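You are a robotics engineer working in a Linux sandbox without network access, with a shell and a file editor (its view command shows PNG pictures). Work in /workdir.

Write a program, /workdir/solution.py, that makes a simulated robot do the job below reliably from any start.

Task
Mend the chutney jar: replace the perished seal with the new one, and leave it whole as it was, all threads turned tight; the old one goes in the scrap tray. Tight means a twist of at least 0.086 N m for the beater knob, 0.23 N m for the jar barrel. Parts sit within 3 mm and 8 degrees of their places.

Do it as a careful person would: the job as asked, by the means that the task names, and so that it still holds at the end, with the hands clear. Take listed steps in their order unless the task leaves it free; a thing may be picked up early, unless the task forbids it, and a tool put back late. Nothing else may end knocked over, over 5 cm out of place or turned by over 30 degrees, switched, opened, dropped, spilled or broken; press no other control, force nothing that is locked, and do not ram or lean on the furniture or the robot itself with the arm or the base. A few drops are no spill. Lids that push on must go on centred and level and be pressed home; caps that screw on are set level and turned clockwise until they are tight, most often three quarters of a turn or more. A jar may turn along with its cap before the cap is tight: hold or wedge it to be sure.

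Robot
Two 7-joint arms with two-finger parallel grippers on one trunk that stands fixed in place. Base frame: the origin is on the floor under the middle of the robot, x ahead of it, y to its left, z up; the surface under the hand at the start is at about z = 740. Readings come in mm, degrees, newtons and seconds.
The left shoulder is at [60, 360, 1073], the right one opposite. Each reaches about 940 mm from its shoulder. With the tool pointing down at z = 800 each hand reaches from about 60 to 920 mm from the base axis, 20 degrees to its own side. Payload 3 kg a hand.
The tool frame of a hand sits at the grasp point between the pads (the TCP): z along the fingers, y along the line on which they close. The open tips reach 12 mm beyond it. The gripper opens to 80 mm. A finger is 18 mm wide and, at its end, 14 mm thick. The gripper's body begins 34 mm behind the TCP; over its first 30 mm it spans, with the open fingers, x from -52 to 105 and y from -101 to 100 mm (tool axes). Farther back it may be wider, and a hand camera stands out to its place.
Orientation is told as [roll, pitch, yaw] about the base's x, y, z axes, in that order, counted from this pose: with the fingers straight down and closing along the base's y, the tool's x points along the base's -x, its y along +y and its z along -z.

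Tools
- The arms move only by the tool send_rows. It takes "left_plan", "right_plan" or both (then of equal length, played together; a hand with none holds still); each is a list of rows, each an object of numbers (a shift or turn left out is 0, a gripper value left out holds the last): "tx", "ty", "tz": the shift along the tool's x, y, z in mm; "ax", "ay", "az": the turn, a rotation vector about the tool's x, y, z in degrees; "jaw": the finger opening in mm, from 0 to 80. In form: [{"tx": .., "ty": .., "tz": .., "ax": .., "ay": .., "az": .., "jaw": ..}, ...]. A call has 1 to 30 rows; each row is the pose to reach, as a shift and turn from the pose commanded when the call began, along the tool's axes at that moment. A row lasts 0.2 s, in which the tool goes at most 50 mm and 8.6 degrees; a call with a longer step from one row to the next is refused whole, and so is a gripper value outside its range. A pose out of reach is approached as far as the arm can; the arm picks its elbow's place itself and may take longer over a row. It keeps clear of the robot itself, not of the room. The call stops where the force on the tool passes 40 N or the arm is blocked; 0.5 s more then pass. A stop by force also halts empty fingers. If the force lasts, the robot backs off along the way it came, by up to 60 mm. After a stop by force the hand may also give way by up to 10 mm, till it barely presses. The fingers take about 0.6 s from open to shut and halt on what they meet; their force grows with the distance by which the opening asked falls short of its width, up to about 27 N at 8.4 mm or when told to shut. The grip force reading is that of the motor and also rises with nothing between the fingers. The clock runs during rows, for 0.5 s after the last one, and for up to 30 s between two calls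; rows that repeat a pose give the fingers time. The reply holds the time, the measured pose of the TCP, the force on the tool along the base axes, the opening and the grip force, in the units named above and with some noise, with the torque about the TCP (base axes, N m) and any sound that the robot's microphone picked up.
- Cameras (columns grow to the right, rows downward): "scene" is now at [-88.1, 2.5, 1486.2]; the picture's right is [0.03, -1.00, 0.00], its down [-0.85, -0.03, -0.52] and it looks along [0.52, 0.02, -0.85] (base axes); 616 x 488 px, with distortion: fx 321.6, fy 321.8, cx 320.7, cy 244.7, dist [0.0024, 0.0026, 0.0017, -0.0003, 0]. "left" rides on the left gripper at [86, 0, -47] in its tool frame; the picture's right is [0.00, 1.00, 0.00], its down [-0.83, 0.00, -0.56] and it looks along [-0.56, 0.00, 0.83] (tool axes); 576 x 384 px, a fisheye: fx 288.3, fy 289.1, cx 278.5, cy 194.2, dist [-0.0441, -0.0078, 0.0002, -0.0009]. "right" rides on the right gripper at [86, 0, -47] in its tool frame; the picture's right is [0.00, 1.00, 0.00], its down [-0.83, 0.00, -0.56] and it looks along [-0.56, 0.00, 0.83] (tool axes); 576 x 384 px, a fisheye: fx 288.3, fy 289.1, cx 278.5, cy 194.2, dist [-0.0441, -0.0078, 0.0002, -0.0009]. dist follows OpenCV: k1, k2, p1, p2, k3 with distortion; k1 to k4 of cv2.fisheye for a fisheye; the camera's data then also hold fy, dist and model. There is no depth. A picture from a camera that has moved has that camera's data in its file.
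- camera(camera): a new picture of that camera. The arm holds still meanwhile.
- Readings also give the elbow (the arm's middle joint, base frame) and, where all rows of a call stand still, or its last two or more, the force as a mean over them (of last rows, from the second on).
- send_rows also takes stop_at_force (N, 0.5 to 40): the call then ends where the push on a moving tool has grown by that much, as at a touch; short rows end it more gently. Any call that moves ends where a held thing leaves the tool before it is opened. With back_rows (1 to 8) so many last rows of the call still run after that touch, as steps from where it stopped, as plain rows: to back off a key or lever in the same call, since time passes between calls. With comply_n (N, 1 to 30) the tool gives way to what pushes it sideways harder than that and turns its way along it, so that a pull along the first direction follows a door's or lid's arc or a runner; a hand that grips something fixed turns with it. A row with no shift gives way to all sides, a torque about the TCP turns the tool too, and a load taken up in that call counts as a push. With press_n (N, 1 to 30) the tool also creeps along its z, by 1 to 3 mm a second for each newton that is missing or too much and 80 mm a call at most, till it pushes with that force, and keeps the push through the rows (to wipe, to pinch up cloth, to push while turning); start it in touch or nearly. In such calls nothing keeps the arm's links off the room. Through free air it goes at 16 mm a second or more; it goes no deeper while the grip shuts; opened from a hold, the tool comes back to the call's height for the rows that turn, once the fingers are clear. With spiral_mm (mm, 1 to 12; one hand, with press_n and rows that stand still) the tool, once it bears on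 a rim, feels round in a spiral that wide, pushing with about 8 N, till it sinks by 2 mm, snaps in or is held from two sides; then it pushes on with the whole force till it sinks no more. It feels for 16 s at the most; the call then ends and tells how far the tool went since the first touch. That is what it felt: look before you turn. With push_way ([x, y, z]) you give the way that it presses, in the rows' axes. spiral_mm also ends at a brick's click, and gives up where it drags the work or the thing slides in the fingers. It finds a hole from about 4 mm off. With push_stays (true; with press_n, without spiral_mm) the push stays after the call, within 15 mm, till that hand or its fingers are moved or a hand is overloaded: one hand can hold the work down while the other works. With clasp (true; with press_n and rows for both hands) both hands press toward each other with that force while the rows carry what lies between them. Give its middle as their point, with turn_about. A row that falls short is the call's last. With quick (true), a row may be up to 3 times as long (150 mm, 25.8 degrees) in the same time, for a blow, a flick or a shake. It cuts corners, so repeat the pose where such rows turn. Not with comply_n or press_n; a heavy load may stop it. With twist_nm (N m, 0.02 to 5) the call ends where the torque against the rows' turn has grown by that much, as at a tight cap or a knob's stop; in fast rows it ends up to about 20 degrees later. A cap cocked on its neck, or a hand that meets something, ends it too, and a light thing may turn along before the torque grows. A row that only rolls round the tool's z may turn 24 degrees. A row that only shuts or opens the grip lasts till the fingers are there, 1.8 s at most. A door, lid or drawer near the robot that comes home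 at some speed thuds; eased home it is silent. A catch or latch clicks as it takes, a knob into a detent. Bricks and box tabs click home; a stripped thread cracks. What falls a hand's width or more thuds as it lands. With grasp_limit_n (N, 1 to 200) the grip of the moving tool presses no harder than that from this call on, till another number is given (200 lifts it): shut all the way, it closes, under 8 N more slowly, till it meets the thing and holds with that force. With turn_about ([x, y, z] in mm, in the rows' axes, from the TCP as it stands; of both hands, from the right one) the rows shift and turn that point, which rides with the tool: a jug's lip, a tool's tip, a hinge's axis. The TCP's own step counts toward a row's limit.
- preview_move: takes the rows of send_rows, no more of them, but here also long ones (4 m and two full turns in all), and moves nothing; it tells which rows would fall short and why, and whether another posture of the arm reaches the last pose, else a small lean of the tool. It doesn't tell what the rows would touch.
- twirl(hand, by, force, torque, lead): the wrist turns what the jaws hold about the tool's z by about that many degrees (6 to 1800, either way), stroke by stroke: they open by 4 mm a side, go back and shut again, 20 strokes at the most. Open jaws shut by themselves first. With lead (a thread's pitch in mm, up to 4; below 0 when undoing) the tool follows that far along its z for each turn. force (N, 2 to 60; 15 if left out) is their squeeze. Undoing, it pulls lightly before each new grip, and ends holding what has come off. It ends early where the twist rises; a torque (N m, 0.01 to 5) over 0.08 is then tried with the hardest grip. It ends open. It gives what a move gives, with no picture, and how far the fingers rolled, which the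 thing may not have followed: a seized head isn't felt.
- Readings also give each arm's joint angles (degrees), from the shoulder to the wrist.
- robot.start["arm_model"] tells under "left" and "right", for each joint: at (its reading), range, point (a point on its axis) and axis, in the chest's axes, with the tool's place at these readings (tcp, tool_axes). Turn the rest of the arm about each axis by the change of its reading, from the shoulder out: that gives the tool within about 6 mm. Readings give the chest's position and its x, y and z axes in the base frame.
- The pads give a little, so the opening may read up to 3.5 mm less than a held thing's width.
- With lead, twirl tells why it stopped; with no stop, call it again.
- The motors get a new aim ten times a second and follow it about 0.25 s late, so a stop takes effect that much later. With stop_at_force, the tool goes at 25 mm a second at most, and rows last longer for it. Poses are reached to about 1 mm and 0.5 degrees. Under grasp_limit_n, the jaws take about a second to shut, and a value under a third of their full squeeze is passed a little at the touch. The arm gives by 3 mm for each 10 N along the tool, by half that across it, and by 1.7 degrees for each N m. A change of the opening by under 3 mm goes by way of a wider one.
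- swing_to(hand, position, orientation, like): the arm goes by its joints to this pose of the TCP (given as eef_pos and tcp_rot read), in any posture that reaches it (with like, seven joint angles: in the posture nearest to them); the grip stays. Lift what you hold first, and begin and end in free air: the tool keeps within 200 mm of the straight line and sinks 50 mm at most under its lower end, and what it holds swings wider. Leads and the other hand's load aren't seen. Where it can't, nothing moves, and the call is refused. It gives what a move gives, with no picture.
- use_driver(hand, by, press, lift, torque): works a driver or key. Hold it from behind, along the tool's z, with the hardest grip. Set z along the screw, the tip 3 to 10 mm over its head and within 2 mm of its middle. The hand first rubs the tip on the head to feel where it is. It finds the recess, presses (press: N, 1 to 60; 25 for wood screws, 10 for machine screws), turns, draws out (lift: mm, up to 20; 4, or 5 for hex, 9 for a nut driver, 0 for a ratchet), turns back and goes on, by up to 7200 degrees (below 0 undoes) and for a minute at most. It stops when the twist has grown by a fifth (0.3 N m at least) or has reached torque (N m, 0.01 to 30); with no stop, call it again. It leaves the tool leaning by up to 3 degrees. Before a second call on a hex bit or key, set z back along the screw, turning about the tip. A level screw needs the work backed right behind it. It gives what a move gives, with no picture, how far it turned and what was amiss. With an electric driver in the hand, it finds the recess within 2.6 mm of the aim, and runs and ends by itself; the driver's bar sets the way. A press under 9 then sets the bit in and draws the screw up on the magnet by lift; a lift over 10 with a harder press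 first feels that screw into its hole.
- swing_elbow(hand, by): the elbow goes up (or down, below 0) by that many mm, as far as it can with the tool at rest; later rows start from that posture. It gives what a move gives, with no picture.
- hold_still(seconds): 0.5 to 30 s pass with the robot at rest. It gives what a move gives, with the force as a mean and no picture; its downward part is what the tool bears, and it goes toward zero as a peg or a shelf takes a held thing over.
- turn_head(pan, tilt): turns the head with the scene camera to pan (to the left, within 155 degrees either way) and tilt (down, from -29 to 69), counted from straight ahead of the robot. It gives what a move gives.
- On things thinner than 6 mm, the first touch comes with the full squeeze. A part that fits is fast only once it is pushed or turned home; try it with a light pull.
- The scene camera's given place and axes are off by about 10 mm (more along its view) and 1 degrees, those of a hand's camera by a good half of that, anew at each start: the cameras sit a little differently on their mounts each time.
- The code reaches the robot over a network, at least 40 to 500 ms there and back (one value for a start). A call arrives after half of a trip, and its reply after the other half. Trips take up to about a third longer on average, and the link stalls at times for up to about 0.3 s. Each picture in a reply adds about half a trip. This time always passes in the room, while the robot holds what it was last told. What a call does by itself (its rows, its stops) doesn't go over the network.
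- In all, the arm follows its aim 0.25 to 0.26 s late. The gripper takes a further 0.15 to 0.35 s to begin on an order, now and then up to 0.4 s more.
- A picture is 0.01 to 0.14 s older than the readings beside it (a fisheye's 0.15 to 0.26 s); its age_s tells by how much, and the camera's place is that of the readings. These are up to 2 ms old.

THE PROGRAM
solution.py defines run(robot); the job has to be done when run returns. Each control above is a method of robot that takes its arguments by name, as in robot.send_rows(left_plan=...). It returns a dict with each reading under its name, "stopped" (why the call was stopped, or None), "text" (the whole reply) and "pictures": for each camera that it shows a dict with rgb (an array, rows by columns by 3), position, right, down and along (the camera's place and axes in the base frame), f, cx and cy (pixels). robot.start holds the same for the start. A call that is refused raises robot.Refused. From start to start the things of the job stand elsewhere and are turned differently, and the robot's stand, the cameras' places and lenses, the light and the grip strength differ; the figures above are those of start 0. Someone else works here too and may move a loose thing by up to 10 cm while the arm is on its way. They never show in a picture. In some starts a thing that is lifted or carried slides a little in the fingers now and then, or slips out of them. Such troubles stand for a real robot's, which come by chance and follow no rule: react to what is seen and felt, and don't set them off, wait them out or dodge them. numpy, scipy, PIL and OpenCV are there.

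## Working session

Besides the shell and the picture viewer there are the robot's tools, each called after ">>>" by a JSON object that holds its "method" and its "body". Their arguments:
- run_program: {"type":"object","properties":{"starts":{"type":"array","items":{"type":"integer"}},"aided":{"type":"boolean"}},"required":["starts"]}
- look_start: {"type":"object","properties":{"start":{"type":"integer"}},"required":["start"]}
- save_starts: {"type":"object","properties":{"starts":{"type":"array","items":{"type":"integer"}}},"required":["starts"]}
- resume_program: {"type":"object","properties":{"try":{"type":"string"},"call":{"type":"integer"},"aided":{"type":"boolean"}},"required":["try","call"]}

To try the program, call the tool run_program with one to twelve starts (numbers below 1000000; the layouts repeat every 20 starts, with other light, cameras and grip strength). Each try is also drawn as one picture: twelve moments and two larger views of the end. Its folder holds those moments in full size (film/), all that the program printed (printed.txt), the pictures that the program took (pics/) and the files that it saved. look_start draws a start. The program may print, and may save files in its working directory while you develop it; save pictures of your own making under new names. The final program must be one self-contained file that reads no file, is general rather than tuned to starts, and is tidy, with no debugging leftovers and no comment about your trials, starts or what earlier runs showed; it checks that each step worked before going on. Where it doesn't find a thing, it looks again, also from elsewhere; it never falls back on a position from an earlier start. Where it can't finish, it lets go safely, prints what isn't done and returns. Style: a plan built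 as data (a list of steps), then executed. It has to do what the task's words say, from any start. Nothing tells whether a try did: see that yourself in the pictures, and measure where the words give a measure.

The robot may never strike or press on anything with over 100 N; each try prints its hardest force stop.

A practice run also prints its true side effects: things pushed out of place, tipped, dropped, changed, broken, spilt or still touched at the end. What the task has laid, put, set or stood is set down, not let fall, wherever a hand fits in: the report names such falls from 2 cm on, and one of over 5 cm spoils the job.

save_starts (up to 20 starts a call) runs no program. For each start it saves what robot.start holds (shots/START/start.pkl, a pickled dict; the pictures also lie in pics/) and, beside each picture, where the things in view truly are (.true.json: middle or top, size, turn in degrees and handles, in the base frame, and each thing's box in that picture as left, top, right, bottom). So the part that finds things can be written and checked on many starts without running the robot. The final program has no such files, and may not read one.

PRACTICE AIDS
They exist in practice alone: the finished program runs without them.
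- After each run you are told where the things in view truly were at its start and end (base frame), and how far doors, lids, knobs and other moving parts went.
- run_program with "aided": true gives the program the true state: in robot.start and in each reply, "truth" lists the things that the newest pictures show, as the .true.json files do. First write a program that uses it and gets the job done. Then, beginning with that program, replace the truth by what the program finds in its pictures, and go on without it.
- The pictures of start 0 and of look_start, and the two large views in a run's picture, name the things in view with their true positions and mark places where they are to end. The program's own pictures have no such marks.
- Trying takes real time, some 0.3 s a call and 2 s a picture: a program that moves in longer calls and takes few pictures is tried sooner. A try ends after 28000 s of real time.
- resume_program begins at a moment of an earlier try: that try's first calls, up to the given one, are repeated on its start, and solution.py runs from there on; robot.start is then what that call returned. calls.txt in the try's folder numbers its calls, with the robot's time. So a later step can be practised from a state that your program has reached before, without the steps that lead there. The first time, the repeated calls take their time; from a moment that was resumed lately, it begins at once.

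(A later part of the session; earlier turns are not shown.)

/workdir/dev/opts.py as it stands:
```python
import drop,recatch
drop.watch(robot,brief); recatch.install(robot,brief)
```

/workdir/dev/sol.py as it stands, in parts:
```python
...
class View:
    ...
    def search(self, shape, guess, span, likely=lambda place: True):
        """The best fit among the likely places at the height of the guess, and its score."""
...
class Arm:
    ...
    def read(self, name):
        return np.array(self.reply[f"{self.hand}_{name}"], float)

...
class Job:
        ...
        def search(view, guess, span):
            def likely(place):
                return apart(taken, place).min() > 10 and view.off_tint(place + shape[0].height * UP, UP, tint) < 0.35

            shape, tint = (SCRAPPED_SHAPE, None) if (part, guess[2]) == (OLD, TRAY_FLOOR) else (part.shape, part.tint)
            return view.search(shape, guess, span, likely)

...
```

```bash
cd /workdir; sed -n 760,1417p dev/sol.py
```

```text
        for arm in arms:
            idle = self.left if arm is self.right else self.right
            want(REACH - arm.span(MAP), 195 if roomy else 10, 85, weight=12)
            want(arm.span(MAP), 500 if roomy else 330, 530 if roomy else 400)
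            want(apart(MAP, idle.home), 260, 320)
            want(self.from_end(arm), 290 if arm is self.right else 100, 340)
            if part is BARREL:
                want(idle.span(MAP), 0, REACH + 100)
            leaning_wrist = MAP + 160 * unit(MAP - arm.shoulder)
            for middle, radius, top in self.obstacles(part) if roomy else ():
                if top > 810:
                    want(apart(leaning_wrist, middle) - radius, 105)
        return cost

    def free_spot(self, part, arms, roomy=False):
        cost = self.spot_costs(part, arms, roomy)
        require(cost.min() < UNFIT, f"there is no room for the {part.name}")
        return at_height(MAP.reshape(-1, 2)[cost.argmin()], TABLE)

    # ---- finding things

    def find(self, arm, name, spot, guess, stance):
        """Look from over a thing until it is seen to stay put; gives its place and the last view.

        spot(view, guess, span) gives a place or None; stance(guess) gives the hand's height and yaw.
        A place beyond this arm's reach is given at once.
        """
        for _ in range(8):
            height, yaw = stance(guess)
            self.travel(arm, arm.within_reach(guess), yaw)
            arm.move(arm.within_reach(guess), height, step=15, hold=2)
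            view = arm.look()
            place = spot(view, guess, 8)
            if place is None:
                place = spot(view, guess, 110)
            if place is None:
                place, view = self.look_around(arm, name, spot, guess)
            if np.linalg.norm(place - guess) < 2.5 or arm.span(place) > REACH + 25:
                return place, view
            guess = place
        raise Trouble(f"the {name} does not stay put")

    def look_around(self, arm, name, spot, guess):
        """Search from higher up and from several sides."""
        for shift, yaw in ((0, 0), (0, 90), (0, 160), *((120 * heading(angle), 0) for angle in (90, 180, 270, 0))):
            xy = arm.within_reach(guess[:2] + shift)
            if self.leaflet.any() and apart(MAP[self.leaflet], xy).min() < 50:
                continue
            arm.move(z=max(self.level(arm), 890))
            if arm.go(xy, yaw=-arm.side * yaw, hold=2, jaw=None if arm.holds else 80):
                view = arm.look()
                place = spot(view, at_height(xy, guess[2]), 130)
                if place is not None:
                    return place, view
        raise Trouble(f"the {name} is nowhere to be seen")

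    def find_jar(self, arm, yaw=0):
        """Measure the jar's axis on what is uppermost; gives the view."""
        def spot(view, guess, span):
            return trusted(view.search(shape, guess, span), shape, span)

        if LID in self.on_jar:
            shape, base, height = LID_SHAPE, self.on_jar[LID], 935
        elif BARREL in self.on_jar:
            shape, base, height = NEAR_RIM_SHAPE if arm.holds else BARREL_SHAPE, self.on_jar[BARREL], 925
        else:
            shape, base, height = FOOT_SHAPE, FOOT_RING, self.level(arm) + (50 if arm.holds is BARREL else 4)
        place, view = self.find(arm, "jar", spot, at_height(self.jar, base), lambda _: (height, yaw))
        self.jar = place[:2]
        return view

    def floors(self, around, span):
        """What a part could lie on near a place: middle, radius and height."""
        ledges = [(self.tray, 60, TRAY_FLOOR), (self.board, 60, SPARE_SEAT),
                  (self.jar, 65, HOLDER_PLATE), (self.jar, 35, FOOT_TOP)]
        return [(around, span, TABLE)] + [ledge for ledge in ledges if apart(ledge[0], around) < span + ledge[1]]

    def taken(self, but):
        return [self.jar] + [place[:2] for _, place in self.others(but)]

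    def find_part(self, arm, part):
        """Measure a loose part's place; where it has gone, search all that it could lie on.  Gives the view."""
        def search(view, guess, span):
            def likely(place):
                return apart(taken, place).min() > 10 and view.off_tint(place + shape[0].height * UP, UP, tint) < 0.35

            shape, tint = (SCRAPPED_SHAPE, None) if (part, guess[2]) == (OLD, TRAY_FLOOR) else (part.shape, part.tint)
            return view.search(shape, guess, span, likely)

        def spot(view, guess, span):
            hits = [search(view, guess, span)]
            if span > 20:
                hits += [search(view, at_height(middle, z), radius)
                         for middle, radius, z in self.floors(guess, span) if z != guess[2]]
            return trusted(max(hits, key=lambda hit: hit[1]), part.shape, span)

        taken = self.taken(part)
        self.loose[part], view = self.find(arm, part.name, spot, self.loose[part],
                                           lambda guess: (self.hover(part, guess), self.free_yaw(arm, part, guess)))
        if (part, self.loose[part][2]) == (NEW, SPARE_SEAT):
            self.board = self.loose[part][:2]
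        return view

    def find_tray(self, arm):
        def spot(view, guess, span):
            place, score = spot_tray(view, guess, span)
            if score > 0.7:
                return guess if apart(place, guess) < 5 else place

        self.tray, _ = self.find(arm, "scrap tray", spot, self.tray, lambda _: (875, 0))

    # ---- handling parts

    def grasp(self, arm, part, place, yaw):
        """Close on a part whose underside is at a place; tells whether the fingers are on it."""
        self.travel(arm, place, yaw)
        if abs(arm.width - opening(part)) > 3:
            arm.jaw(opening(part))
        if apart(arm.aim, place) > 3 or abs(arm.aim[5] - yaw) > 1:
            arm.move(place, yaw=yaw)
        if not arm.go(place, place[2] + part.grip + 4, step=5, stop_at_force=5):
            return False
        arm.settle(place, place[2] + part.grip, stop_at_force=5)
        arm.jaw(0)
        arm.off_centre = (arm.pose[:2] - place[:2]) @ heading(arm.aim[5])
        return abs(arm.width - part.width) < 2

    def grasp_on_jar(self, arm, part, height, yaw=0):
        return self.grasp(arm, part, at_height(self.jar, height), self.beater_yaw if part is BEATER else yaw)

    def raise_off_jar(self, arm, part):
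        arm.holds = part
        self.on_jar.pop(part, None)
        arm.move(z=max(arm.aim[2] + 4, part.rim + part.grip + 4), step=4, stop_at_force=8)

    def set_down(self, arm, place):
        """Lower the held part until it is borne, which is early if it has slid in the fingers, and let go."""
        part = arm.holds
        self.travel(arm, place, self.free_yaw(arm, part, place))
        rest = place[2] + part.grip
        if arm.go(place, rest + 11, step=5, stop_at_force=5) and arm.touch(rest - 6) > rest + 2:
            arm.touch(rest - 6)
        top = place[2] + part.height
        require(rest - 5 < arm.pose[2] < top + FINGER_TIP + 1, f"the {part.name} cannot be set down here")
        self.loose[part] = at_height(arm.pose, place[2])
        arm.jaw(opening(part))
        arm.move(z=top + 30, step=15)

    def park(self, arm, users=()):
        self.shunned.append(self.free_spot(arm.holds, {arm, *users}))
        self.set_down(arm, self.shunned[-1])
        self.shunned.pop()

    def fetch(self, part, goal, users):
        """Pick a loose part up, if need be handing it over by way of the table; gives the arm that holds it."""
        users = [arm for arm in users if arm.reaches(goal)] or [min(users, key=lambda arm: arm.span(goal))]
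        for _ in range(5):
            arm = self.use(self.arm_for(self.loose[part], users))
            self.astray = part
            view, place = self.find_part(arm, part), self.loose[part]
            if arm is not self.arm_for(place, [arm]):
                continue
            yaw = self.free_yaw(arm, part, place, self.between_arms(arm, view, place) if part is BEATER else None)
            require(self.grasp(arm, part, place, yaw), f"the fingers missed the {part.name}")
            arm.holds, self.astray = part, None
            del self.loose[part]
            arm.move(z=arm.aim[2] + 12, step=4, stop_at_force=8)
            if arm in users:
                return arm
            self.park(arm, users[:1])
        raise Trouble(f"the {part.name} is out of reach")

    def clear_away(self, part):
        """Park a loose part anew, unless it lies well enough."""
        if self.spot_costs(part, self.arms[:1]).flat[apart(MAP, self.loose[part]).argmin()] >= UNFIT:
            self.park(self.fetch(part, self.jar, self.arms[:1]))

    @staticmethod
    def between_arms(arm, view, place):
        """The yaws that put the fingers between the beater's arms."""
        yaw = (arm.side * (beater_angle(view, place) + 45) + 60) % 90 - 60
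        return [arm.side * yaw, arm.side * (yaw - 90)]

    def offer(self, arm, part):
        """Feel a held part into its place on the jar, trying around the axis where it lands on the rim."""
        above, inside = part.rim + part.grip + 2.5, part.rim + part.grip - 2.4
        centre = self.jar + arm.off_centre * heading(arm.aim[5])
        self.travel(arm, centre, arm.aim[5])
        arm.move(centre, above + 10, step=6, stop_at_force=4)
        for shift in [0, *nudges(0.9, 1.8)]:
            arm.settle(centre + shift, above, stop_at_force=3)
            if arm.touch(inside - 2, step=0.7) < inside:
                return
            arm.move(z=above, step=2)
        raise Trouble(f"the {part.name} does not go into its place")

    def bring(self, part):
        """Set a loose part on the jar and keep hold of it; gives the arm."""
        arm = self.fetch(part, self.jar, self.arms if part is NEW else self.arms[:1])
        self.astray = part
        self.find_jar(arm, self.beater_yaw if part is BEATER else 0)
        self.offer(arm, part)
        rest, centre = part.rest + part.grip, arm.pose[:2]
        for shift in nudges(0.6, 1.1):
            if arm.pose[2] < rest + 7 or arm.touch(rest + 3, force=6, step=3) < rest + 7:
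                break
            arm.go(centre + shift)
        if arm.touch(rest - 5) > rest + 1.5:
            arm.touch(rest - 5, force=6)
        require(abs(arm.pose[2] - rest) < 2.2, f"the {part.name} stops {arm.pose[2] - rest:.0f} mm off its place")
        arm.holds, self.astray, self.on_jar[part] = None, None, part.rest
        return arm

    def take_hold(self, part):
        """Get hold of a part on the jar, bringing it there if need be; gives the arm."""
        if part not in self.on_jar:
            return self.bring(part)
        arm = self.use(self.arms[0])
        view = self.find_jar(arm)
        if part is BEATER:
            self.beater_yaw = self.between_arms(arm, view, at_height(self.jar, part.seat))[0]
        require(self.grasp_on_jar(arm, part, self.on_jar[part]), f"the fingers missed the {part.name}")
        return arm

    def release(self, arm, part):
        arm.jaw(opening(part))
        arm.move(z=self.level(arm), step=15)

    def regrip(self, arm, part, yaw):
        arm.jaw(opening(part))
        arm.move(self.jar, self.on_jar[part] + part.grip, yaw)
        arm.settle(self.jar, arm.aim[2])
        require(abs(arm.jaw(0) - part.width) < 2.5, f"the fingers missed the {part.name}")

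    @staticmethod
    def comes_free(arm, part):
        """Lift a threaded part and weigh it, until it is too high to slide back; it is lowered if the thread has it."""
        start = arm.aim[2]
        for lift in (4, 8, 14, 21, 28):
            arm.move(z=start + lift, step=2)
            if arm.borne() > part.thread.weight:
                arm.touch(start, force=6, step=1.5)
                return False
        return True

    @staticmethod
    def tighten(arm, thread):
        """Turn on in small steps until the twist stands; gives the highest mean of three steps."""
        twists, best = [0, 0], 0
        while len(twists) < 16 and best < thread.tight and abs(arm.aim[5] - arm.mid_yaw) < 150:
            arm.go(yaw=arm.aim[5] - thread.creep)
            twists.append(arm.read("wrist_torque")[2])
            best = max(best, np.mean(twists[-3:]))
            if len(twists) > 7 and best < thread.snug / 2 or twists[-1] > 1.5 * thread.tight:
                return max(best, twists[-1])
        return best

    def top_of(self, arm, part):
        """Feel how high the top of a part on the jar is."""
        top = part.seat + part.height + FINGER_TIP
        arm.move(self.jar + (part is BARREL) * 33 * heading(arm.aim[5] + 90), top + 12, jaw=0, step=8, hold=2)
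        felt = arm.touch(top - 4) - FINGER_TIP
        arm.move(z=self.level(arm), step=15)
        return felt

    # ---- the steps

    def survey(self):
        """Map the bench with the scene camera."""
        self.clear_off()
        for pan in (None, 0, 20, -20):
            if pan is not None:
                self.robot.turn_head(pan=pan, tilt=48)
            view = View(self.robot.camera(camera="scene")["pictures"]["scene"], (640, 0))
            self.table, top = map_table(view)
            jar, tray, board = map_things(view, top)
            if all(place is not None for place in (jar, tray, board)):
                break
        else:
            raise Trouble("the jar, the tray and the spares board are not all in view")
        self.jar, self.tray, self.board = jar, at_height(tray, TRAY_FLOOR), board
        self.leaflet = map_leaflet(view, top & ~self.table, jar, tray, board)
        self.share_work(REACH - 25)

    def calibrate(self):
        """Learn from the lid how each hand's camera sits, and by how much the map is off."""
        if self.setbacks:
            self.survey()
        lid = at_height(self.jar, LID.seat)
        for arm in self.arms[::-1]:
            arm.mount = np.zeros(6)
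            for yaw in (0, 60, -40):
                self.use(arm).move(arm.within_reach(lid), 1000, -arm.side * yaw, jaw=80, hold=3)
                seen, score = sight_lid(arm.look(), lid, 60 if yaw == 0 else 120)
                if score > 0.5:
                    break
            require(score > 0.5, "the jar is nowhere to be seen")
            lid, views = at_height(seen, LID.seat), []
            for z, yaw in ((1000, 0), (925, 50), (925, -40), (925, -130)):
                arm.move(arm.within_reach(lid), z, arm.side * yaw, step=20, hold=3)
                views.append(arm.look())
            arm.mount, lid, misfit = fit_mount(views, lid)
            require(misfit < 60, f"the {arm.hand} camera's views of the lid disagree")
        require(apart(lid, self.jar) < 45 or self.setbacks, "the jar is not where the map has it")
        shift = lid[:2] - self.jar
        self.jar, self.board, self.tray[:2] = lid[:2], self.board + shift, self.tray[:2] + shift
        self.table = ndimage.shift(self.table, shift / MAP_STEP, order=0)
        self.leaflet = ndimage.shift(self.leaflet, shift / MAP_STEP, order=0)
< truncated lines 309-348 >
...  elif height > part.rest + 0.5 and self.comes_free(arm, part):
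                self.raise_off_jar(arm, part)
                return self.park(arm)
            else:
                self.on_jar[part] = height
            self.regrip(arm, part, first)
        raise Trouble(f"the {part.name} does not come off its thread")

    def lift_off(self, part):
        """Draw a part off the spindle and park it."""
        if part in self.loose:
            return self.clear_away(part)
        arm = self.take_hold(part)
        self.raise_off_jar(arm, part)
        self.park(arm)

    def scrap(self, part):
        """Lay the perished seal in the scrap tray and see that it lies there."""
        if part in self.on_jar:
            arm = self.take_hold(part)
            self.raise_off_jar(arm, part)
            if not arm.reaches(self.tray):
                self.park(arm, self.arms)
        if self.stays_in_tray(part):
            self.astray = None
            return
        if part in self.loose:
            arm = self.fetch(part, self.tray, self.arms)
        self.find_tray(arm)
        self.set_down(arm, self.tray)
        self.find_part(arm, part)
        require(self.loose[part][2] == TRAY_FLOOR, f"the {part.name} is not in the tray")

    def slide_on(self, part):
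        """Put a part on the spindle; it is felt to lie at its height."""
        if part not in self.on_jar:
            self.release(self.bring(part), part)

    def screw_on(self, part):
        """Run a part down its thread, tighten it and feel that its top is at its height."""
        arm, thread = self.take_hold(part), part.thread
        first, advance = arm.mid_yaw + STROKE / 2, thread.lead * STROKE / 360
        for _ in range(2 * thread.strokes):
            self.regrip(arm, part, first)
            gentle = self.on_jar[part] - 2 * advance < part.seat
            arm.go(z=arm.aim[2] - advance - 0.3, yaw=first - STROKE, turn=12 if gentle else 24, twist_nm=thread.snug)
            self.on_jar[part] = max(part.seat, self.on_jar[part] - advance * (first - arm.aim[5]) / STROKE)
            if arm.reply["stopped"] and self.tighten(arm, thread) > thread.enough:
                self.release(arm, part)
                self.on_jar[part] = self.top_of(arm, part) - part.height
                if abs(self.on_jar[part] - part.seat) < 2:
                    self.on_jar[part] = part.seat
                    return
                break
        else:
            self.release(arm, part)
        self.unscrew(part)
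        raise Trouble(f"the {part.name} did not get tight on its seat")

    def press_on(self, part):
        """Press the lid home and see that it sits level at its height."""
        arm = self.take_hold(part)
        arm.touch(part.seat + part.grip - 9, force=18)
        self.release(arm, part)
        arm.move(self.jar, 935, hold=3)
        place, score = arm.look().refine(LID_SHAPE, at_height(self.jar, part.seat), 3)
        require(score > 0.6 and abs(place[2] - part.seat) < 1.2 and apart(place, self.jar) < 2.5, "the lid is not home")

    def clear_off(self):
        for arm in self.arms:
            arm.withdraw()

    # ---- troubles

    def recover(self):
        """Empty the hands, park what they held, and retrieve what they lost or could not pick up."""
        urgent = self.setbacks > 1
        for arm in self.arms:
            part = arm.holds
            if arm.lost:
                (self.astray, place), arm.lost, urgent = arm.lost, None, True
                self.loose[self.astray] = at_height(place, TABLE)
            if part and part.thread and apart(arm.aim, self.jar) < 10 and not self.comes_free(arm, part):
                self.leave_on_thread(arm, part)
            elif part:
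                arm.move(z=max(arm.aim[2], self.level(arm)), step=8)
            else:
                arm.jaw(80 if arm.sideways or arm.width > 60 else max(arm.width, 44))
        for arm in self.arms:
            if arm.sideways:
                arm.withdraw()
        for arm in self.arms:
            if arm.holds:
                self.park(arm)
        if self.astray in self.loose and urgent and not self.stays_in_tray(self.astray):
            self.retrieve(self.astray)
        if self.jar is not None:
            self.share_work(REACH + 10)

    def stays_in_tray(self, part):
        """Whether it is the perished seal, fallen into a nook of the tray where the fingers do not get at it."""
        return part is OLD and part in self.loose and self.loose[part][2] == TRAY_FLOOR and self.setbacks > 2

    def retrieve(self, part):
        """Get a part that has gone astray to lie upright; it may have fallen into its place on the jar."""
        arm = self.use(self.arms[0])
        for height in [SPINDLE_STEP] * (part.seat < SPINDLE_STEP and not part.thread) + [part.rest]:
            if self.grasp_on_jar(arm, part, height):
                self.astray = None
                del self.loose[part]
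                if part.thread and not self.comes_free(arm, part):
                    return self.leave_on_thread(arm, part)
                self.raise_off_jar(arm, part)
                return self.park(arm)
            self.release(arm, part)
        self.set_upright(part)
        self.astray = None

    def stations(self, first):
        """Places over which a hand sees all of the table that is in reach, the nearest to a given one first."""
        clear = (gap(self.leaflet) > 50) & (self.from_end(self.right) > 220) & (self.from_end(self.left) > 60)
        places = MAP[clear & (gap(self.table) < 60) & (self.left.reaches(MAP) | self.right.reaches(MAP))]
        while len(places):
            station = places[apart(places, first).argmin()]
            yield station
            places = places[apart(places, station) > 140]

    def inspect(self, arm, part, xy, span):
        """Look at a place from three sides; gives the best fit of a part there, and the views."""
        stand, views = at_height(arm.within_reach(next(self.stations(xy))), TABLE), []
        if apart(arm.aim, stand) > 2:
            arm.move(z=max(arm.aim[2], self.level(arm)), jaw=80)
            arm.move(yaw=0)
            arm.go(stand, min(arm.aim[2], 940))
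        for yaw in (-50, 40, 130):
            if arm.go(z=max(self.hover(part, stand), 890 if span > 50 else 0), yaw=-arm.side * yaw, hold=3, jaw=80):
                views.append(arm.look())
        if not views:
            return 0, None, None, views
        return *sight_fallen(views, part, self.floors(xy, span), self.taken(part)), views

    def find_fallen(self, part, arm):
        """Search ever farther from where a part was; gives an arm that reaches it, its middle, its axis and a view."""
        for centre in self.stations(self.loose[part]):
            for span, least in ((130, 0.18), (12, 0.26)):
                arm = self.use(self.arm_for(centre, [arm]))
                score, centre, axis, views = self.inspect(arm, part, centre, span)
                if score < least:
                    break
            else:
                return arm, centre, upper_end(views, part, centre, axis), views[-1]
        self.vain_searches += 1
        raise (Trouble if self.vain_searches < 2 else Hopeless)(f"the {part.name} is nowhere to be seen")

    def turning_place(self, part):
        """An arm, rather the idle one, and a spot with room for it to lean the hand."""
        try:
            return self.arms[1], self.free_spot(part, self.arms[1:], roomy=True)
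        except Trouble:
            return self.arms[0], self.free_spot(part, self.arms[:1], roomy=True)

    def set_upright(self, part):
        """Find a part that has gone astray.  Move it if it leans; turn it, in a roomy spot, if it has fallen over."""
        arm = self.arms[0]
        for count in range(8):
            arm, centre, axis, view = self.find_fallen(part, arm)
            tilt, underside = np.degrees(np.arccos(axis[2])), centre[2] - depth(SOLIDS[part.name], axis)
            floor = min((z for *_, z in self.floors(centre, 0)), key=lambda z: abs(z - underside))
            self.loose[part] = at_height(centre, floor)
            if tilt < 15 and underside < floor + 2.5 and (count or self.setbacks < 2):
                return
            require(arm.span(centre) < REACH + 25, f"the {part.name} is out of reach")
            toppled = tilt > 35     # else it settles flat once it is moved
            turner, room = self.turning_place(part) if toppled else (arm, self.free_spot(part, [arm]))
            outward = bearing(room[:2] - turner.shoulder)

            # The fingers meet the part squarely at the yaw across, and again after every period.
            if part is BEATER and abs(axis[2]) > 0.7:
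                across, period = beater_angle(view, centre - 4 * UP) + 45, 90
            elif abs(axis[2]) > 0.95:
                across, period = outward, 30
            else:
                across, period = bearing(axis), 90 if abs(axis[2]) < 0.3 and part.radius < 20 else 180

            yaw = nearest(across, outward, period if tilt > 150 else 180)
            if toppled and arm is turner and apart(centre, room) < 30 and abs(yaw - outward) < 25:
                pitches = np.array(PITCHES) * min(tilt / np.ptp(PITCHES), 1)
                first, last = pitches[::-1] if axis[:2] @ heading(yaw) > 0 else pitches
                self.shunned.append(room)
                self.pinch(arm, part, centre, axis, [yaw], first)
                self.shunned.pop()
                self.lay(arm, part, centre, axis, room, yaw, last)
            else:
                spot = room if arm.reaches(room) else self.free_spot(part, self.arms)
                self.pinch(arm, part, centre, axis, self.pinching_yaws(arm, part, centre, across, period), 0)
                turned = nearest(arm.aim[5] + outward - across, -30 * arm.side, 180)
                self.lay(arm, part, centre, axis, spot, turned, 0)
                arm = turner
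        raise Trouble(f"the {part.name} cannot be set upright")

    def pinching_yaws(self, arm, part, centre, across, period):
        """Yaws at which to take a fallen part, the best first: with room for the hand, and meeting it squarely."""
        askew = {across + turn: turn % period > 0 for turn in range(-360, 390, 30)
                 if -60 <= -arm.side * (across + turn) <= 180}
        rooms = self.rooms(part, at_height(centre, max(centre[2] + 5, lowest_grip(0)) - part.grip), askew)
        return sorted(askew, key=lambda yaw: 20 * askew[yaw] - rooms[yaw] + abs(yaw) / 100)

    def pinch(self, arm, part, centre, axis, yaws, pitch):
        """Close on the widest piece of a fallen part, trying yaws and shifts until the fingers get down around it."""
        solid = SOLIDS[part.name]
        for yaw, aside in [(yaws[0], 0)] + ([] if pitch else list(product(yaws, (4, -4)))):
            back = leaning(pitch, yaw)
            near_end = axis * np.sign(axis @ back) * (abs(axis @ back) > 0.3) * max(solid[0][2] - 10, 0)
            hold = centre + near_end + back * (9 if pitch else 5.5) + aside * leaning(90, yaw)
            hold[2] = max(hold[2], lowest_grip(pitch))
            if apart(arm.aim, hold) > 12:
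                self.travel(arm, hold, yaw)
            arm.move(hold, self.level(arm) if pitch else self.hover(part, at_height(centre, TABLE)), yaw, pitch,
                     turn=8 if pitch else 24, jaw=min(80, 2 * part.radius + (14 if pitch else 6)))
            if arm.go(z=hold[2] + 9, step=5, stop_at_force=4):
                arm.settle(hold, hold[2] + 9, pitch)
                if not arm.go(z=hold[2], step=1.5, stop_at_force=3):
                    arm.move(z=arm.aim[2] + 1.5)
                if arm.pose[2] < hold[2] + 8 and 3 < arm.jaw(0) < 2 * part.radius + 0.5:
                    return
                arm.jaw(min(80, 2 * part.radius + 6))
            arm.move(z=self.hover(part, at_height(centre, TABLE)), step=15)
        raise Trouble(f"the fingers do not get around the {part.name}")

    def lay(self, arm, part, centre, axis, spot, yaw, pitch):
        """Carry a pinched part to a spot, turn the hand to a yaw and a pitch, and lay the part down."""
        turn, hold = pitch - arm.aim[4], arm.aim[:3] - centre
        tipped = Rotation.from_rotvec(turn * leaning(90, arm.aim[5] + 90), degrees=True)
        rest = max(TABLE + depth(SOLIDS[part.name], tipped.apply(axis)) + tipped.apply(hold)[2], lowest_grip(pitch))
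        sweep = np.linalg.norm(hold) + np.hypot(part.radius, part.height / 2)
        if arm.go(z=(TABLE + 15 if pitch else self.level(arm) - FINGER_TIP - 8) + sweep, step=5, stop_at_force=8):
            arm.go(spot, yaw=yaw, pitch=pitch, step=20, turn=8)
        if arm.width > 2 and arm.go(z=rest + 8, step=5, stop_at_force=5):
            arm.touch(max(rest - 4, lowest_grip(pitch)))
        self.loose[part] = at_height(arm.pose, TABLE)
        arm.jaw(min(80, 2 * part.radius + 20))
        arm.move(z=self.level(arm) + 10, step=15)
        arm.move(yaw=arm.aim[5], turn=8)

    def leave_on_thread(self, arm, part):
        """Start a part that has caught on its thread by a quarter turn, so that it can go on either way."""
        arm.touch(part.rest + part.grip - 4)
        self.on_jar[part] = part.rest
        self.regrip(arm, part, arm.mid_yaw)
        arm.move(yaw=arm.aim[5] - 90)
        self.release(arm, part)

    def give_up(self):
        """Set down whatever is still held, and take the hands away."""
        for arm in self.arms:
            if arm.holds:
                arm.touch(TABLE + arm.holds.grip - 6, step=3)
            arm.jaw(80)
        self.clear_off()


PLAN = [
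    (Job.survey,),
    (Job.calibrate,),
    (Job.pull_off, LID),
    (Job.unscrew, BARREL),
    (Job.unscrew, KNOB),
    (Job.lift_off, BEATER),
    (Job.lift_off, BRASS),
    (Job.lift_off, NYLON),
    (Job.scrap, OLD),
    (Job.slide_on, NEW),
    (Job.slide_on, NYLON),
    (Job.slide_on, BRASS),
    (Job.slide_on, BEATER),
    (Job.screw_on, KNOB),
    (Job.screw_on, BARREL),
    (Job.press_on, LID),
    (Job.clear_off,),
]
ATTEMPTS = 7


def describe(step):
    return " ".join([step[0].__name__.replace("_", " "), *(f"the {part.name}" for part in step[1:])])


def perform(job, action, *arguments):
    """Run a step, after a setback anew and with empty hands; tells whether it worked."""
    for job.setbacks in range(ATTEMPTS):
        try:
            if job.setbacks and action is not Job.give_up:
                job.recover()
            action(job, *arguments)
            return True
        except (Trouble, job.robot.Refused) as trouble:
            print(f"  {trouble}")
            if isinstance(trouble, Hopeless):
                break
    return False


def run(robot):
    job = Job(robot)
    for index, step in enumerate(PLAN):
        print(describe(step))
        if not perform(job, *step):
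            perform(job, Job.give_up)
            print("Not done:", ", ".join(map(describe, PLAN[index:])))
            return
    print("The jar is mended.")
```

```bash
cd /workdir; sed -n 1062,1122p dev/sol.py; diff dev/sol_v7.py dev/sol.py
```

```text
            require(misfit < 60, f"the {arm.hand} camera's views of the lid disagree")
        require(apart(lid, self.jar) < 45 or self.setbacks, "the jar is not where the map has it")
        shift = lid[:2] - self.jar
        self.jar, self.board, self.tray[:2] = lid[:2], self.board + shift, self.tray[:2] + shift
        self.table = ndimage.shift(self.table, shift / MAP_STEP, order=0)
        self.leaflet = ndimage.shift(self.leaflet, shift / MAP_STEP, order=0)
        self.loose[NEW] = at_height(self.board, SPARE_SEAT)

    def pull_off(self, part):
        """Pull the lid off while the other hand holds the barrel from the side."""
        if part in self.loose:
            return self.clear_away(part)
        arm, helper = self.arms
        self.find_jar(self.use(arm))
        toward = -helper.side * min(abs(bearing(self.jar - helper.shoulder)) + 32, 70 if helper is self.left else 85)
        hold = np.r_[self.jar, 811, 0, 82, toward + 180]
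        back = np.r_[-tool_axes(hold)[:, 2], 0, 0, 0]
        arm.move(self.jar, 935, toward + 180 * helper.side, jaw=opening(part))
        helper.jaw(80)
        helper.swing(hold + 100 * back + (0, 0, 70, 0, 0, 0), SIDEWAYS)
        for distance, step in ((80, 30), (10, 5)):
            helper.move(hold + distance * back, (hold + distance * back)[2], step=step, stop_at_force=8)
        require(abs(helper.jaw(0) - BARREL.width) < 4, "the fingers missed the barrel")
        require(self.grasp_on_jar(arm, part, part.seat, arm.aim[5]), "the fingers missed the lid")
        arm.move(z=arm.aim[2] + 12, step=2)
        require(abs(arm.width - part.width) < 2 and arm.borne() < 2, "the lid did not come off")
        self.raise_off_jar(arm, part)
        helper.jaw(80)
        helper.withdraw()
        self.park(arm)

    def unscrew(self, part):
        """Undo a thread until only the part's own weight hangs on the hand, and park the part."""
        if part in self.loose:
            return self.clear_away(part)
        arm, thread = self.use(self.arms[0]), part.thread
        self.find_jar(arm)
        first = arm.mid_yaw - STROKE / 2
        require(self.grasp_on_jar(arm, part, self.on_jar[part], first), f"the fingers missed the {part.name}")
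        for stroke in range(2 * thread.strokes):
            height = min(self.on_jar[part] + thread.lead * STROKE / 360, part.rest + 1)
            arm.move(yaw=first + 8)
            jammed = stroke and abs(arm.read("wrist_torque")[2]) > JAM
            if jammed or not arm.go(z=height + part.grip, yaw=first + STROKE, twist_nm=JAM):
                self.leave_on_thread(arm, part)
            elif height > part.rest + 0.5 and self.comes_free(arm, part):
                self.raise_off_jar(arm, part)
                return self.park(arm)
            else:
                self.on_jar[part] = height
            self.regrip(arm, part, first)
        raise Trouble(f"the {part.name} does not come off its thread")

    def lift_off(self, part):
        """Draw a part off the spindle and park it."""
        if part in self.loose:
            return self.clear_away(part)
        arm = self.take_hold(part)
        self.raise_off_jar(arm, part)
        self.park(arm)

27a28
> JAM = 0.25              # against more twist than this a loosened thread is not undone: the jar would turn along
1100c1101
<         for _ in range(2 * thread.strokes):
---
>         for stroke in range(2 * thread.strokes):
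1103,1105c1104,1107
<             arm.move(z=height + part.grip, yaw=first + STROKE)
<             self.on_jar[part] = height
<             if height > part.rest + 0.5 and self.comes_free(arm, part):
---
>             jammed = stroke and abs(arm.read("wrist_torque")[2]) > JAM
>             if jammed or not arm.go(z=height + part.grip, yaw=first + STROKE, twist_nm=JAM):
>                 self.leave_on_thread(arm, part)
>             elif height > part.rest + 0.5 and self.comes_free(arm, part):
1107a1110,1111
>             else:
>                 self.on_jar[part] = height
```

```bash
cd /workdir; grep -n "class Arm" dev/sol.py; sed -n '/^class Arm/,/^class Job/p' dev/sol.py
```

```text
489:class Arm:
class Arm:
    """One arm.  Poses are x, y, z, roll, pitch, yaw; rows count from the commanded one, which aim tracks."""

    def __init__(self, robot, hand, home):
        self.robot, self.hand, self.reply = robot, hand, robot.start
        self.side = 1 if hand == "left" else -1
        self.shoulder = np.array([60.0, 360.0 * self.side])
        self.home = np.array([*home, 1080.0, 0, 0, 0])
        self.mount, self.holds = np.zeros(6), None
        self.lost = None        # a part that has slipped out, and about where
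        self.off_centre = 0.0   # of the hold, across the line on which the fingers close
        self.aim = np.r_[self.read("eef_pos"), self.read("tcp_rot")]

    def read(self, name):
        return np.array(self.reply[f"{self.hand}_{name}"], float)

    @property
    def pose(self):
        pose = np.r_[self.read("eef_pos"), self.read("tcp_rot")]
        pose[5] += 360 * round((self.aim[5] - pose[5]) / 360)
        return pose

    @property
    def width(self):
        return float(self.read("gripper_width"))

    @property
    def sideways(self):
        return abs(self.aim[4]) > 20

    @property
    def mid_yaw(self):
        """The yaw at which the last joint is in the middle of its range."""
        return self.aim[5] - self.side * (45 + self.read("joint angles")[6])

    def span(self, xy):
        return apart(xy, self.shoulder)

    def reaches(self, xy):
        return self.span(xy) <= REACH

    def within_reach(self, xy):
        return self.shoulder + (xy[:2] - self.shoulder) * min(1, REACH / self.span(xy))

    def line(self, goal, count, hold=0, jaw=None, **options):
        """Move straight to a pose in so many rows; tells whether it got there."""
        start = self.aim
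        poses = [start + (goal - start) * min(i / count, 1) for i in range(1, count + hold + 1)]
        for first in range(0, len(poses), 30):
            chunk, axes, rows = poses[first:first + 30], tool_axes(self.aim), []
            for pose in chunk:
                turn = Rotation.from_matrix(axes.T @ tool_axes(pose)).as_rotvec(degrees=True)
                shift = (pose - self.aim)[:3] @ axes
                row = dict(zip(("tx", "ty", "tz", "ax", "ay", "az"), map(float, [*shift, *turn])))
                rows.append(row if jaw is None else {**row, "jaw": float(jaw)})
            self.reply = self.robot.send_rows(**{f"{self.hand}_plan": rows}, **options)
            self.aim, stopped = chunk[-1], self.reply["stopped"] or ""
            short = bool(stopped) or "out of reach" in self.reply["text"]
            if row := re.search(r"row (\d+)", stopped):
                self.aim = chunk[min(int(row[1]), len(chunk)) - 1]
            if "row's line" in stopped:
                way = (goal - start) / (np.linalg.norm(goal - start) + 1e-9)
                self.aim = start + way * (way @ (self.pose - start))
            elif short:
                self.aim = self.pose
            if self.holds and self.width < self.holds.width / 2:
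                self.lost, self.holds = (self.holds, (start + self.aim) / 2), None
                raise Trouble(f"the {self.lost[0].name} slipped out of the {self.hand} hand")
            if short:
                return False
        return True

    def go(self, xy=None, z=None, yaw=None, pitch=0, step=40, turn=24, **options):
        """Move by so many mm and degrees a row at most; a yaw also points the fingers down, or by pitch off that."""
        goal = self.aim.copy()
        if xy is not None:
            goal[:2] = xy[:2]
        if z is not None:
            goal[2] = z
        if yaw is not None:
            goal[3:] = 0, pitch, yaw
        way, angle = np.linalg.norm((goal - self.aim).reshape(2, 3), axis=1)
        count = int(np.ceil(max(1, way / step, angle / (turn if angle > 30 else min(turn, 8)))))
        if angle > 8 * count:
            options["quick"] = True
        return self.line(goal, count, **options) or abs(self.pose - goal).max() < 1.5

    def move(self, *where, **options):
        if not self.go(*where, **options):
            raise Trouble(f"the {self.hand} hand did not get through: {self.reply['stopped'] or 'out of reach'}")

    def settle(self, xy, z, pitch=0, **options):
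        """Ease into a place, then take out what the readings show to be off."""
        goal = np.r_[xy[:2], z, 0, pitch, self.aim[5]]
        if abs(goal - self.aim).max() > 0.1:
            self.move(xy, z, goal[5], pitch, step=1.5, **options)
        for _ in range(3):
            miss = self.pose - goal
            if abs(miss / (1, 1, 2, 1.5, 1.5, 4)).max() < 0.45:
                break
            self.aim = goal + 0.7 * miss
            self.line(goal, 1, hold=1)

    def touch(self, lowest, force=2.5, step=1):
        """Lower the hand until something bears it; gives the height reached."""
        self.go(z=lowest, step=step, stop_at_force=force)
        return self.pose[2]

    def jaw(self, width):
        if width:
            self.holds = None
        self.line(self.aim, 1, jaw=width)
        return self.width

    def borne(self):
        """The weight that hangs on the hand."""
        self.line(self.aim, 5)
        return -self.read("mean force")[2]

    def swing(self, pose, like):
        self.reply = self.robot.swing_to(hand=self.hand, position=pose[:3].tolist(), orientation=pose[3:].tolist(),
                                         like=like)
        self.aim = pose.copy()
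        if self.reply["stopped"]:
            self.aim = self.pose
            raise Trouble(f"the {self.hand} arm did not get through: {self.reply['stopped']}")

    def withdraw(self):
        if abs(self.aim - self.home).max() < 5:
            return
        if self.sideways:
            self.go(self.aim[:3] - 80 * tool_axes(self.aim)[:, 2], self.aim[2] + 10, step=20)
            self.go(z=self.aim[2] + 70)
        else:
            self.go(z=max(self.aim[2], 980))
            if abs(self.aim[5]) > 70:
                self.go(yaw=0)
        self.swing(self.home, UPRIGHT)

    def look(self):
        return View(self.robot.camera(camera=self.hand)["pictures"][self.hand], self.aim, self.mount)


# ---------------------------------------------------------------- the job

class Job:
```

```bash
cd /workdir; ls runs | tail -8; cat lg lt; cat dev/launch.py | head -80; ls runs/043_*/ | head -30
```

```text
042_start205
042_start206
043_start180
043_start181
043_start182
043_start183
043_start192
043_start193
#!/bin/bash
# lg run start range
sed -n $3p /workdir/runs/$1_start$2/log.txt | grep -v TRUTH | sed 's/ t [0-9.]* p / /; s/ e \[[-0-9,]*\]//; s/ j \[[-0-9,]*\]//; s/ Tz -\?0.0[0-9]*//' | cut -c1-${4:-140}
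#!/bin/bash
grep -E "STOP|REACH|>>>  |INSPECT|TOPPLED|leant|REFUSED|Error" /workdir/runs/$1_start$2/log.txt | grep -v "stop_: 2.5" | sed 's/ t [0-9.]* p / /; s/ Tz -\?0.0[0-9]*//; s/the force on the tool passed.*), *//; s/the [a-z]* hand did not get through: stopped in//; s/ j \[[^]]*\]//; s/ e \[[^]]*\]//; s/ F \[[^]]*\]//; s/  */ /g; s/INSPECT//' | cut -c1-${3:-130}
import sys,time,traceback,os,functools
sys.path.insert(0,'/workdir/dev')
import numpy as np
import sol
from log import Log
np.set_printoptions(precision=2,suppress=True)
EXTRA=os.path.exists('/workdir/dev/EXTRA')
def hook(robot):
    sol.print=lambda *a:(robot.say('>>>',*a),robot.tr(),brief.append(' '.join(map(str,a))))
    J=sol.Job; init=J.__init__
    def __init__(s,r): init(s,r); robot.job=s
    J.__init__=__init__
    def wrap(cls,name,after):
        f=getattr(cls,name)
        @functools.wraps(f)
        def g(s,*a,**k):
            if name=='find': robot.tag=a[1].split()[-1] if 'washer' not in a[1] and 'seal' not in a[1] else a[1].split()[0]; robot.tag+='_held' if a[0].holds else ''
            r=f(s,*a,**k); after(s,a,r); return r
        setattr(cls,name,g)
    def found(s,a,r):
        robot.say('   FOUND',a[1],r[0]); arm=a[0]
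        if EXTRA and not arm.holds and a[1]!='scrap tray' and (a[1]!='jar' or len(s.on_jar) in (7,6,5,1)):
            y,z=arm.aim[5],arm.aim[2]; m=arm.mid_yaw
            for yy in (m+90,m-90):
                arm.go(z=max(z,840),yaw=yy); arm.go(z=z,hold=3); robot.tag='opp_'+a[1].split()[0]+str(len(s.on_jar)); arm.look()
            arm.go(z=max(z,840),yaw=y); arm.go(z=z)
    wrap(J,'find',found)
    tg=J.tighten
    def tighten(arm,thread):
        r=tg(arm,thread); robot.say('   TWIST',r); brief.append(f'  tw{r:.2f}'); return r
    J.tighten=staticmethod(tighten)
    wrap(J,'top_of',lambda s,a,r:robot.say('   TOP',a[1].name,r-a[1].seat-a[1].height))
    wrap(J,'offer',lambda s,a,r:robot.say('   OFFERED',a[1].name,a[0].aim[:2]-s.jar))
    wrap(J,'free_spot',lambda s,a,r:robot.say('   SPOT',a[0].name,r))
    wrap(J,'calibrate',lambda s,a,r:robot.say('   CAL',[(x.hand,x.mount) for x in s.arms],s.jar,s.tray,s.board))
    se=sol.View.search
    def search(v,shape,guess,span,*a):
        r=se(v,shape,guess,span,*a)
        if v.mount.any(): robot.say('   search',span,r[0],round(float(r[1]),2))
        return r
    sol.View.search=search
    fm=sol.fit_mount
    def fit_mount(*a): r=fm(*a); robot.say('   fit',*r); return r
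    sol.fit_mount=fit_mount
brief=[]
def run(robot,main=None):
    t0=time.time(); robot=Log(robot); hook(robot)
    if os.path.exists('/workdir/dev/opts.py'): exec(open('/workdir/dev/opts.py').read(),dict(globals(),robot=robot))
    try: (main or sol.run)(robot)
    except SystemError as e: brief.append('ABORT '+str(e))
    except Exception: print(traceback.format_exc()[-260:]); robot.say(traceback.format_exc())
    out=[]
    for i,b in enumerate(brief):
        if b.startswith(' ') or i==len(brief)-1: out.append(b.strip()[:90])
    print('|'.join(out)[-600:],'; real min',round((time.time()-t0)/60))
runs/043_start180/:
005_.pkl
007_.pkl
009_.pkl
011_.pkl
013_.pkl
015_.pkl
020_.pkl
022_.pkl
024_.pkl
026_.pkl
028_.pkl
033_jar.pkl
061_jar.pkl
105_jar.pkl
197_far_knob.pkl
199_far_knob.pkl
201_far_knob.pkl
206_far_knob.pkl
208_far_knob.pkl
210_far_knob.pkl
215_far_knob.pkl
217_far_knob.pkl
219_far_knob.pkl
224_far_knob.pkl
226_far_knob.pkl
228_far_knob.pkl
233_far_knob.pkl
235_far_knob.pkl
237_far_knob.pkl
```

```bash
cd /workdir; sed -n 60,85p runs/042_start206/log.txt | cut -c1-220; cat dev/log.py | head -60
```

```text
50  l  t 98.1 p [610.1,35.2,823.3] r [-0.1,82.0,113.2] F [0.7,-0.3,-0.8] Tz -0.01 w 80.1 0.1 e [348,423,1215] j [-24,54,45,116,113,43,2]
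51  l  t 99.4 p [611.6,36.9,890.4] r [0.5,81.9,113.9] F [0.3,0.7,-0.9] Tz 0.0 w 80.1 0.0 e [319,420,1264] j [-27,44,50,121,115,41,8]
52 swing l  t 103.3 p [379.5,560.1,1080.2] r [0.2,0.1,0.0] F [0.4,0.1,0.0] Tz 0.0 w 80.1 0.1 e [-21,319,1386] j [-29,-31,-3,148,-2,63,-30]
   SPOT lid [ 604. -232.  740.]
53  r  t 104.4 p [644.5,-46.4,912.6] r [0.2,0.2,113.2] F [-0.5,0.2,-0.2] Tz -0.02 w 20.3 29.0 e [296,-317,1292] j [0,35,33,99,-23,53,-71]
54  r  t 106.4 p [644.5,-46.5,912.9] r [-0.5,-0.1,0.8] F [-0.4,-0.1,-0.3] Tz 0.03 w 20.3 29.0 e [273,-273,1304] j [17,31,12,100,-9,50,33]
55  r  t 108.9 p [604.0,-232.9,914.8] r [-0.2,0.1,-0.2] F [0.1,0.2,-0.1] Tz -0.02 w 20.3 29.0 e [217,-337,1360] j [4,14,9,125,-4,41,16]
56  r {stop_: 5} t 115.1 p [604.5,-233.1,784.5] r [-0.3,0.1,-0.2] F [-0.3,-0.2,-0.5] Tz 0.0 w 20.3 29.2 e [292,-329,1303] j [4,31,8,124,-10,26,20]
57  r {stop_: 2.5} t 118.8 p [604.8,-233.2,772.8] r [-0.2,0.1,-0.2] F [0.5,-0.7,-0.6] Tz -0.03 w 20.3 28.7 e [299,-330,1294] STOP row 14  j [5,33,7,123,-10,25,20]
58  r  t 120.4 p [604.8,-233.2,772.8] r [-0.2,0.1,-0.2] F [-0.1,-0.1,-0.8] Tz -0.01 w 43.6 0.1 e [299,-330,1294] j [5,33,7,123,-10,25,20]
59  r  t 121.9 p [604.5,-233.3,807.9] r [-0.2,-0.1,-0.1] F [0.5,0.3,-0.3] Tz -0.01 w 43.6 0.0 e [280,-333,1312] j [4,28,8,125,-9,28,20]
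>>> unscrew the barrel
      TRUTH jar holder[645,-47,754]y-149t0 jar foot[643,-42,790]y-149t0 new seal[710,250,760]y-80t0 jar barrel[646,-46,822]y-149t0 tney jar lid[605,-233,759]y98t0 spares board[710,250,751]y-80t0  jar leaflet[948,169,873]
60  r  t 123.6 p [603.4,-234.0,899.0] r [-0.2,-0.1,-0.1] F [-0.4,-0.1,-0.1] Tz 0.0 w 43.6 0.1 e [225,-337,1354] j [2,16,11,126,-5,39,17]
61  r  t 125.5 p [645.0,-47.3,898.1] r [-0.5,0.1,-0.2] F [-0.1,-0.5,0.4] Tz 0.0 w 43.6 0.0 e [280,-272,1298] j [17,32,13,100,-9,49,34]
62  r  t 127.3 p [644.5,-47.2,923.0] r [-0.2,-0.1,-0.1] F [-0.5,0.3,0.0] Tz 0.01 w 43.6 0.0 e [273,-272,1306] j [17,30,13,100,-9,51,34]
63 camera right jar
   search 8 [646.02 -45.6  778.  ] 0.59
   search 110 [646.02 -45.59 778.  ] 0.59
   FOUND jar [646.02 -45.59 778.  ]
64  r  t 129.7 p [645.8,-46.4,923.9] r [-0.1,0.1,-46.6] F [-0.2,1.1,-0.4] Tz 0.01 w 43.6 0.1 e [264,-261,1308] j [24,29,5,100,-3,51,77]
65  r  t 131.2 p [646.0,-46.7,923.4] r [-0.2,0.0,-46.2] F [-0.6,0.0,0.0] Tz -0.02 w 79.4 0.0 e [266,-266,1307] j [24,29,5,100,-3,51,76]
66  r {stop_: 5} t 135.2 p [646.1,-46.7,852.2] r [-0.2,0.0,-46.2] F [-0.1,-0.1,0.2] Tz 0.01 w 79.4 0.0 e [289,-250,1282] j [24,36,4,100,-4,44,77]
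67  r {stop_: 5} t 136.7 p [646.3,-46.6,848.7] r [-0.2,0.0,-46.2] F [0.2,0.0,0.1] Tz 0.01 w 79.4 0.1 e [288,-252,1278] j [24,36,4,100,-4,44,77]
68  r  t 138.1 p [646.7,-45.8,849.8] r [0.1,-0.2,-46.6] F [0.8,0.1,-0.4] Tz -0.01 w 79.4 0.1 e [288,-250,1276] j [24,36,4,100,-4,43,77]
69  r  t 139.4 p [645.5,-45.5,849.8] r [0.1,-0.2,-46.6] F [-0.2,-0.9,-0.7] Tz -0.01 w 79.4 0.0 e [288,-250,1276] j [24,36,4,101,-4,43,77]
import pickle,time,sys,re,inspect
import numpy as np
class Log:
    """robot wrapper: writes every call to log.txt, pickles the pictures"""
    def __init__(s,robot,keep=True):
        s.r=robot; s.start=robot.start; s.Refused=robot.Refused; s.truth={}; s.n=0; s.tag=''; s.note(s.start); s.mounts={}; s.last=None; s.f=open('log.txt','w',buffering=1); s.keep=keep; s.job=None
    def say(s,*a): print(*a,file=s.f)
    def note(s,rep):
        for x in rep.get('truth') or []: s.truth[x['name']]=x
    def __getattr__(s,name):
        def call(**k):
            try: rep=getattr(s.r,name)(**k)
            except s.Refused as e: s.say('REFUSED',name,e); raise
            s.n+=1; s.note(rep); s.rep=rep
            if name=='camera':
                m=s.mounts.get(k['camera'])
                if s.job is not None and k['camera']!='scene': m=getattr(s.job,k['camera']).mount
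                if s.keep: pickle.dump(dict(pic=rep['pictures'][k['camera']],truth=rep.get('truth'),all=dict(s.truth),rep=s.last,cam=k['camera'],mount=m),open(f'{s.n:03d}_{s.tag.replace(" ","_")}.pkl','wb'))
                s.say(s.n,'camera',k['camera'],s.tag); return rep
            if 't' in rep:
                s.last={a:b for a,b in rep.items() if a not in('pictures',)}
                h=k.get('hand') or ('left' if 'left_plan' in k else 'right'); g=lambda a:rep.get(h+'_'+a)
                o={a[:5]:b for a,b in k.items() if 'plan' not in a and a not in('hand','like','orientation','position','quick')}
                st=rep.get('stopped') and re.sub(r'stopped in |\(\w+ hand\): |the force on the tool changed.*|; the commanded.*','',rep['stopped'])
                line=' '.join(map(str,[s.n,name[:5].replace('send_',''),h[0],o or '','t',rep['t'],'p',g('eef_pos'),'r',g('tcp_rot'),'F',g('ft_force'),'Tz',g('wrist_torque')[2],'w',g('gripper_width'),g('gripper_force'),'e',[round(x) for x in g('elbow')],*(['heard='+str(rep['heard'])] if rep.get('heard') else []),*(['STOP',st] if st else []),'j',[round(x) for x in g('joint angles')],*re.findall(r'the (\w+ \w+ leant.*)',rep['text']),*(['REACH'] if 'out of reach' in rep['text'] else [])]))
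                s.say(line.replace(', ',',').replace("'",''))
            return rep
        return call
    def tr(s,*names): s.say('      TRUTH',*[f"{n[-12:]}{t['centre']}y{t['yaw']}t{t['tilt']}".replace('.0','').replace(', ',',') for n,t in s.truth.items() if 'centre' in t and (not names or any(x in n for x in names))])
```

```bash
cd /workdir; python3 - <<'E'
import glob,re,numpy as np
for name in ('barrel','knob'):
    T=[];W=[];S=[]
    for f in sorted(glob.glob('runs/04[0-3]_*/log.txt')+glob.glob('runs/039_*/log.txt')):
        L=open(f).read().split('\n'); on=False; prev=None; k=0
        for l in L:
            if l.startswith('>>>'):
                on = l.startswith('>>> unscrew the '+name); k=0; prev=None; continue
            m=re.search(r' p \[([-\d.,]+)\] r \[([-\d.,]+)\].*Tz (-?[\d.]+) w ([\d.]+) ([\d.]+)',l)
            if on and m:
                z=float(m[1].split(',')[2]); y=float(m[2].split(',')[2]); tz=float(m[3]); g=float(m[5])
                if prev is not None and g>10:
                    d=(y-prev+180)%360-180
                    if 5<d<11:
                        k+=1
                        (T if k==1 else W).append((abs(tz),f[5:17],k,z))
                prev=y
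    W.sort(reverse=True); T.sort()
    print(name,len(W),'first',T[0],T[-1]); print(W[:14]); print(np.percentile([w[0] for w in W],[50,90,99]))
E
```

```text
barrel 93 first (0.32, '039_start142', 1, 850.2) (0.43, '040_start153', 1, 849.5)
[(0.54, '043_start181', 4, 857.9), (0.53, '042_start205', 4, 857.5), (0.51, '043_start193', 4, 857.7), (0.49, '043_start182', 4, 857.5), (0.4, '043_start192', 4, 857.1), (0.07, '043_start182', 5, 856.6), (0.06, '043_start180', 3, 855.4), (0.06, '042_start187', 2, 852.1), (0.06, '040_start156', 3, 855.2), (0.06, '039_start146', 3, 855.9), (0.05, '043_start182', 3, 855.5), (0.05, '042_start187', 3, 855.9), (0.05, '042_start172', 2, 853.2), (0.05, '042_start152', 2, 852.9)]
[0.02   0.058  0.5308]
knob 373 first (0.0, '039_start147', 1, 836.3) (0.07, '039_start151', 1, 836.3)
[(0.28, '043_start183', 11, 842.1), (0.26, '043_start181', 11, 842.9), (0.07, '042_start176', 6, 839.7), (0.06, '042_start176', 10, 843.1), (0.06, '042_start174', 7, 840.2), (0.06, '040_start162', 2, 837.6), (0.06, '039_start141', 9, 841.1), (0.05, '042_start205', 5, 839.4), (0.05, '040_start160', 7, 841.0), (0.05, '040_start159', 6, 838.8), (0.05, '040_start154', 6, 839.7), (0.05, '039_start150', 4, 838.3), (0.05, '039_start144', 8, 840.3), (0.05, '039_start142', 2, 836.9)]
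[0.02  0.038 0.06 ]
```

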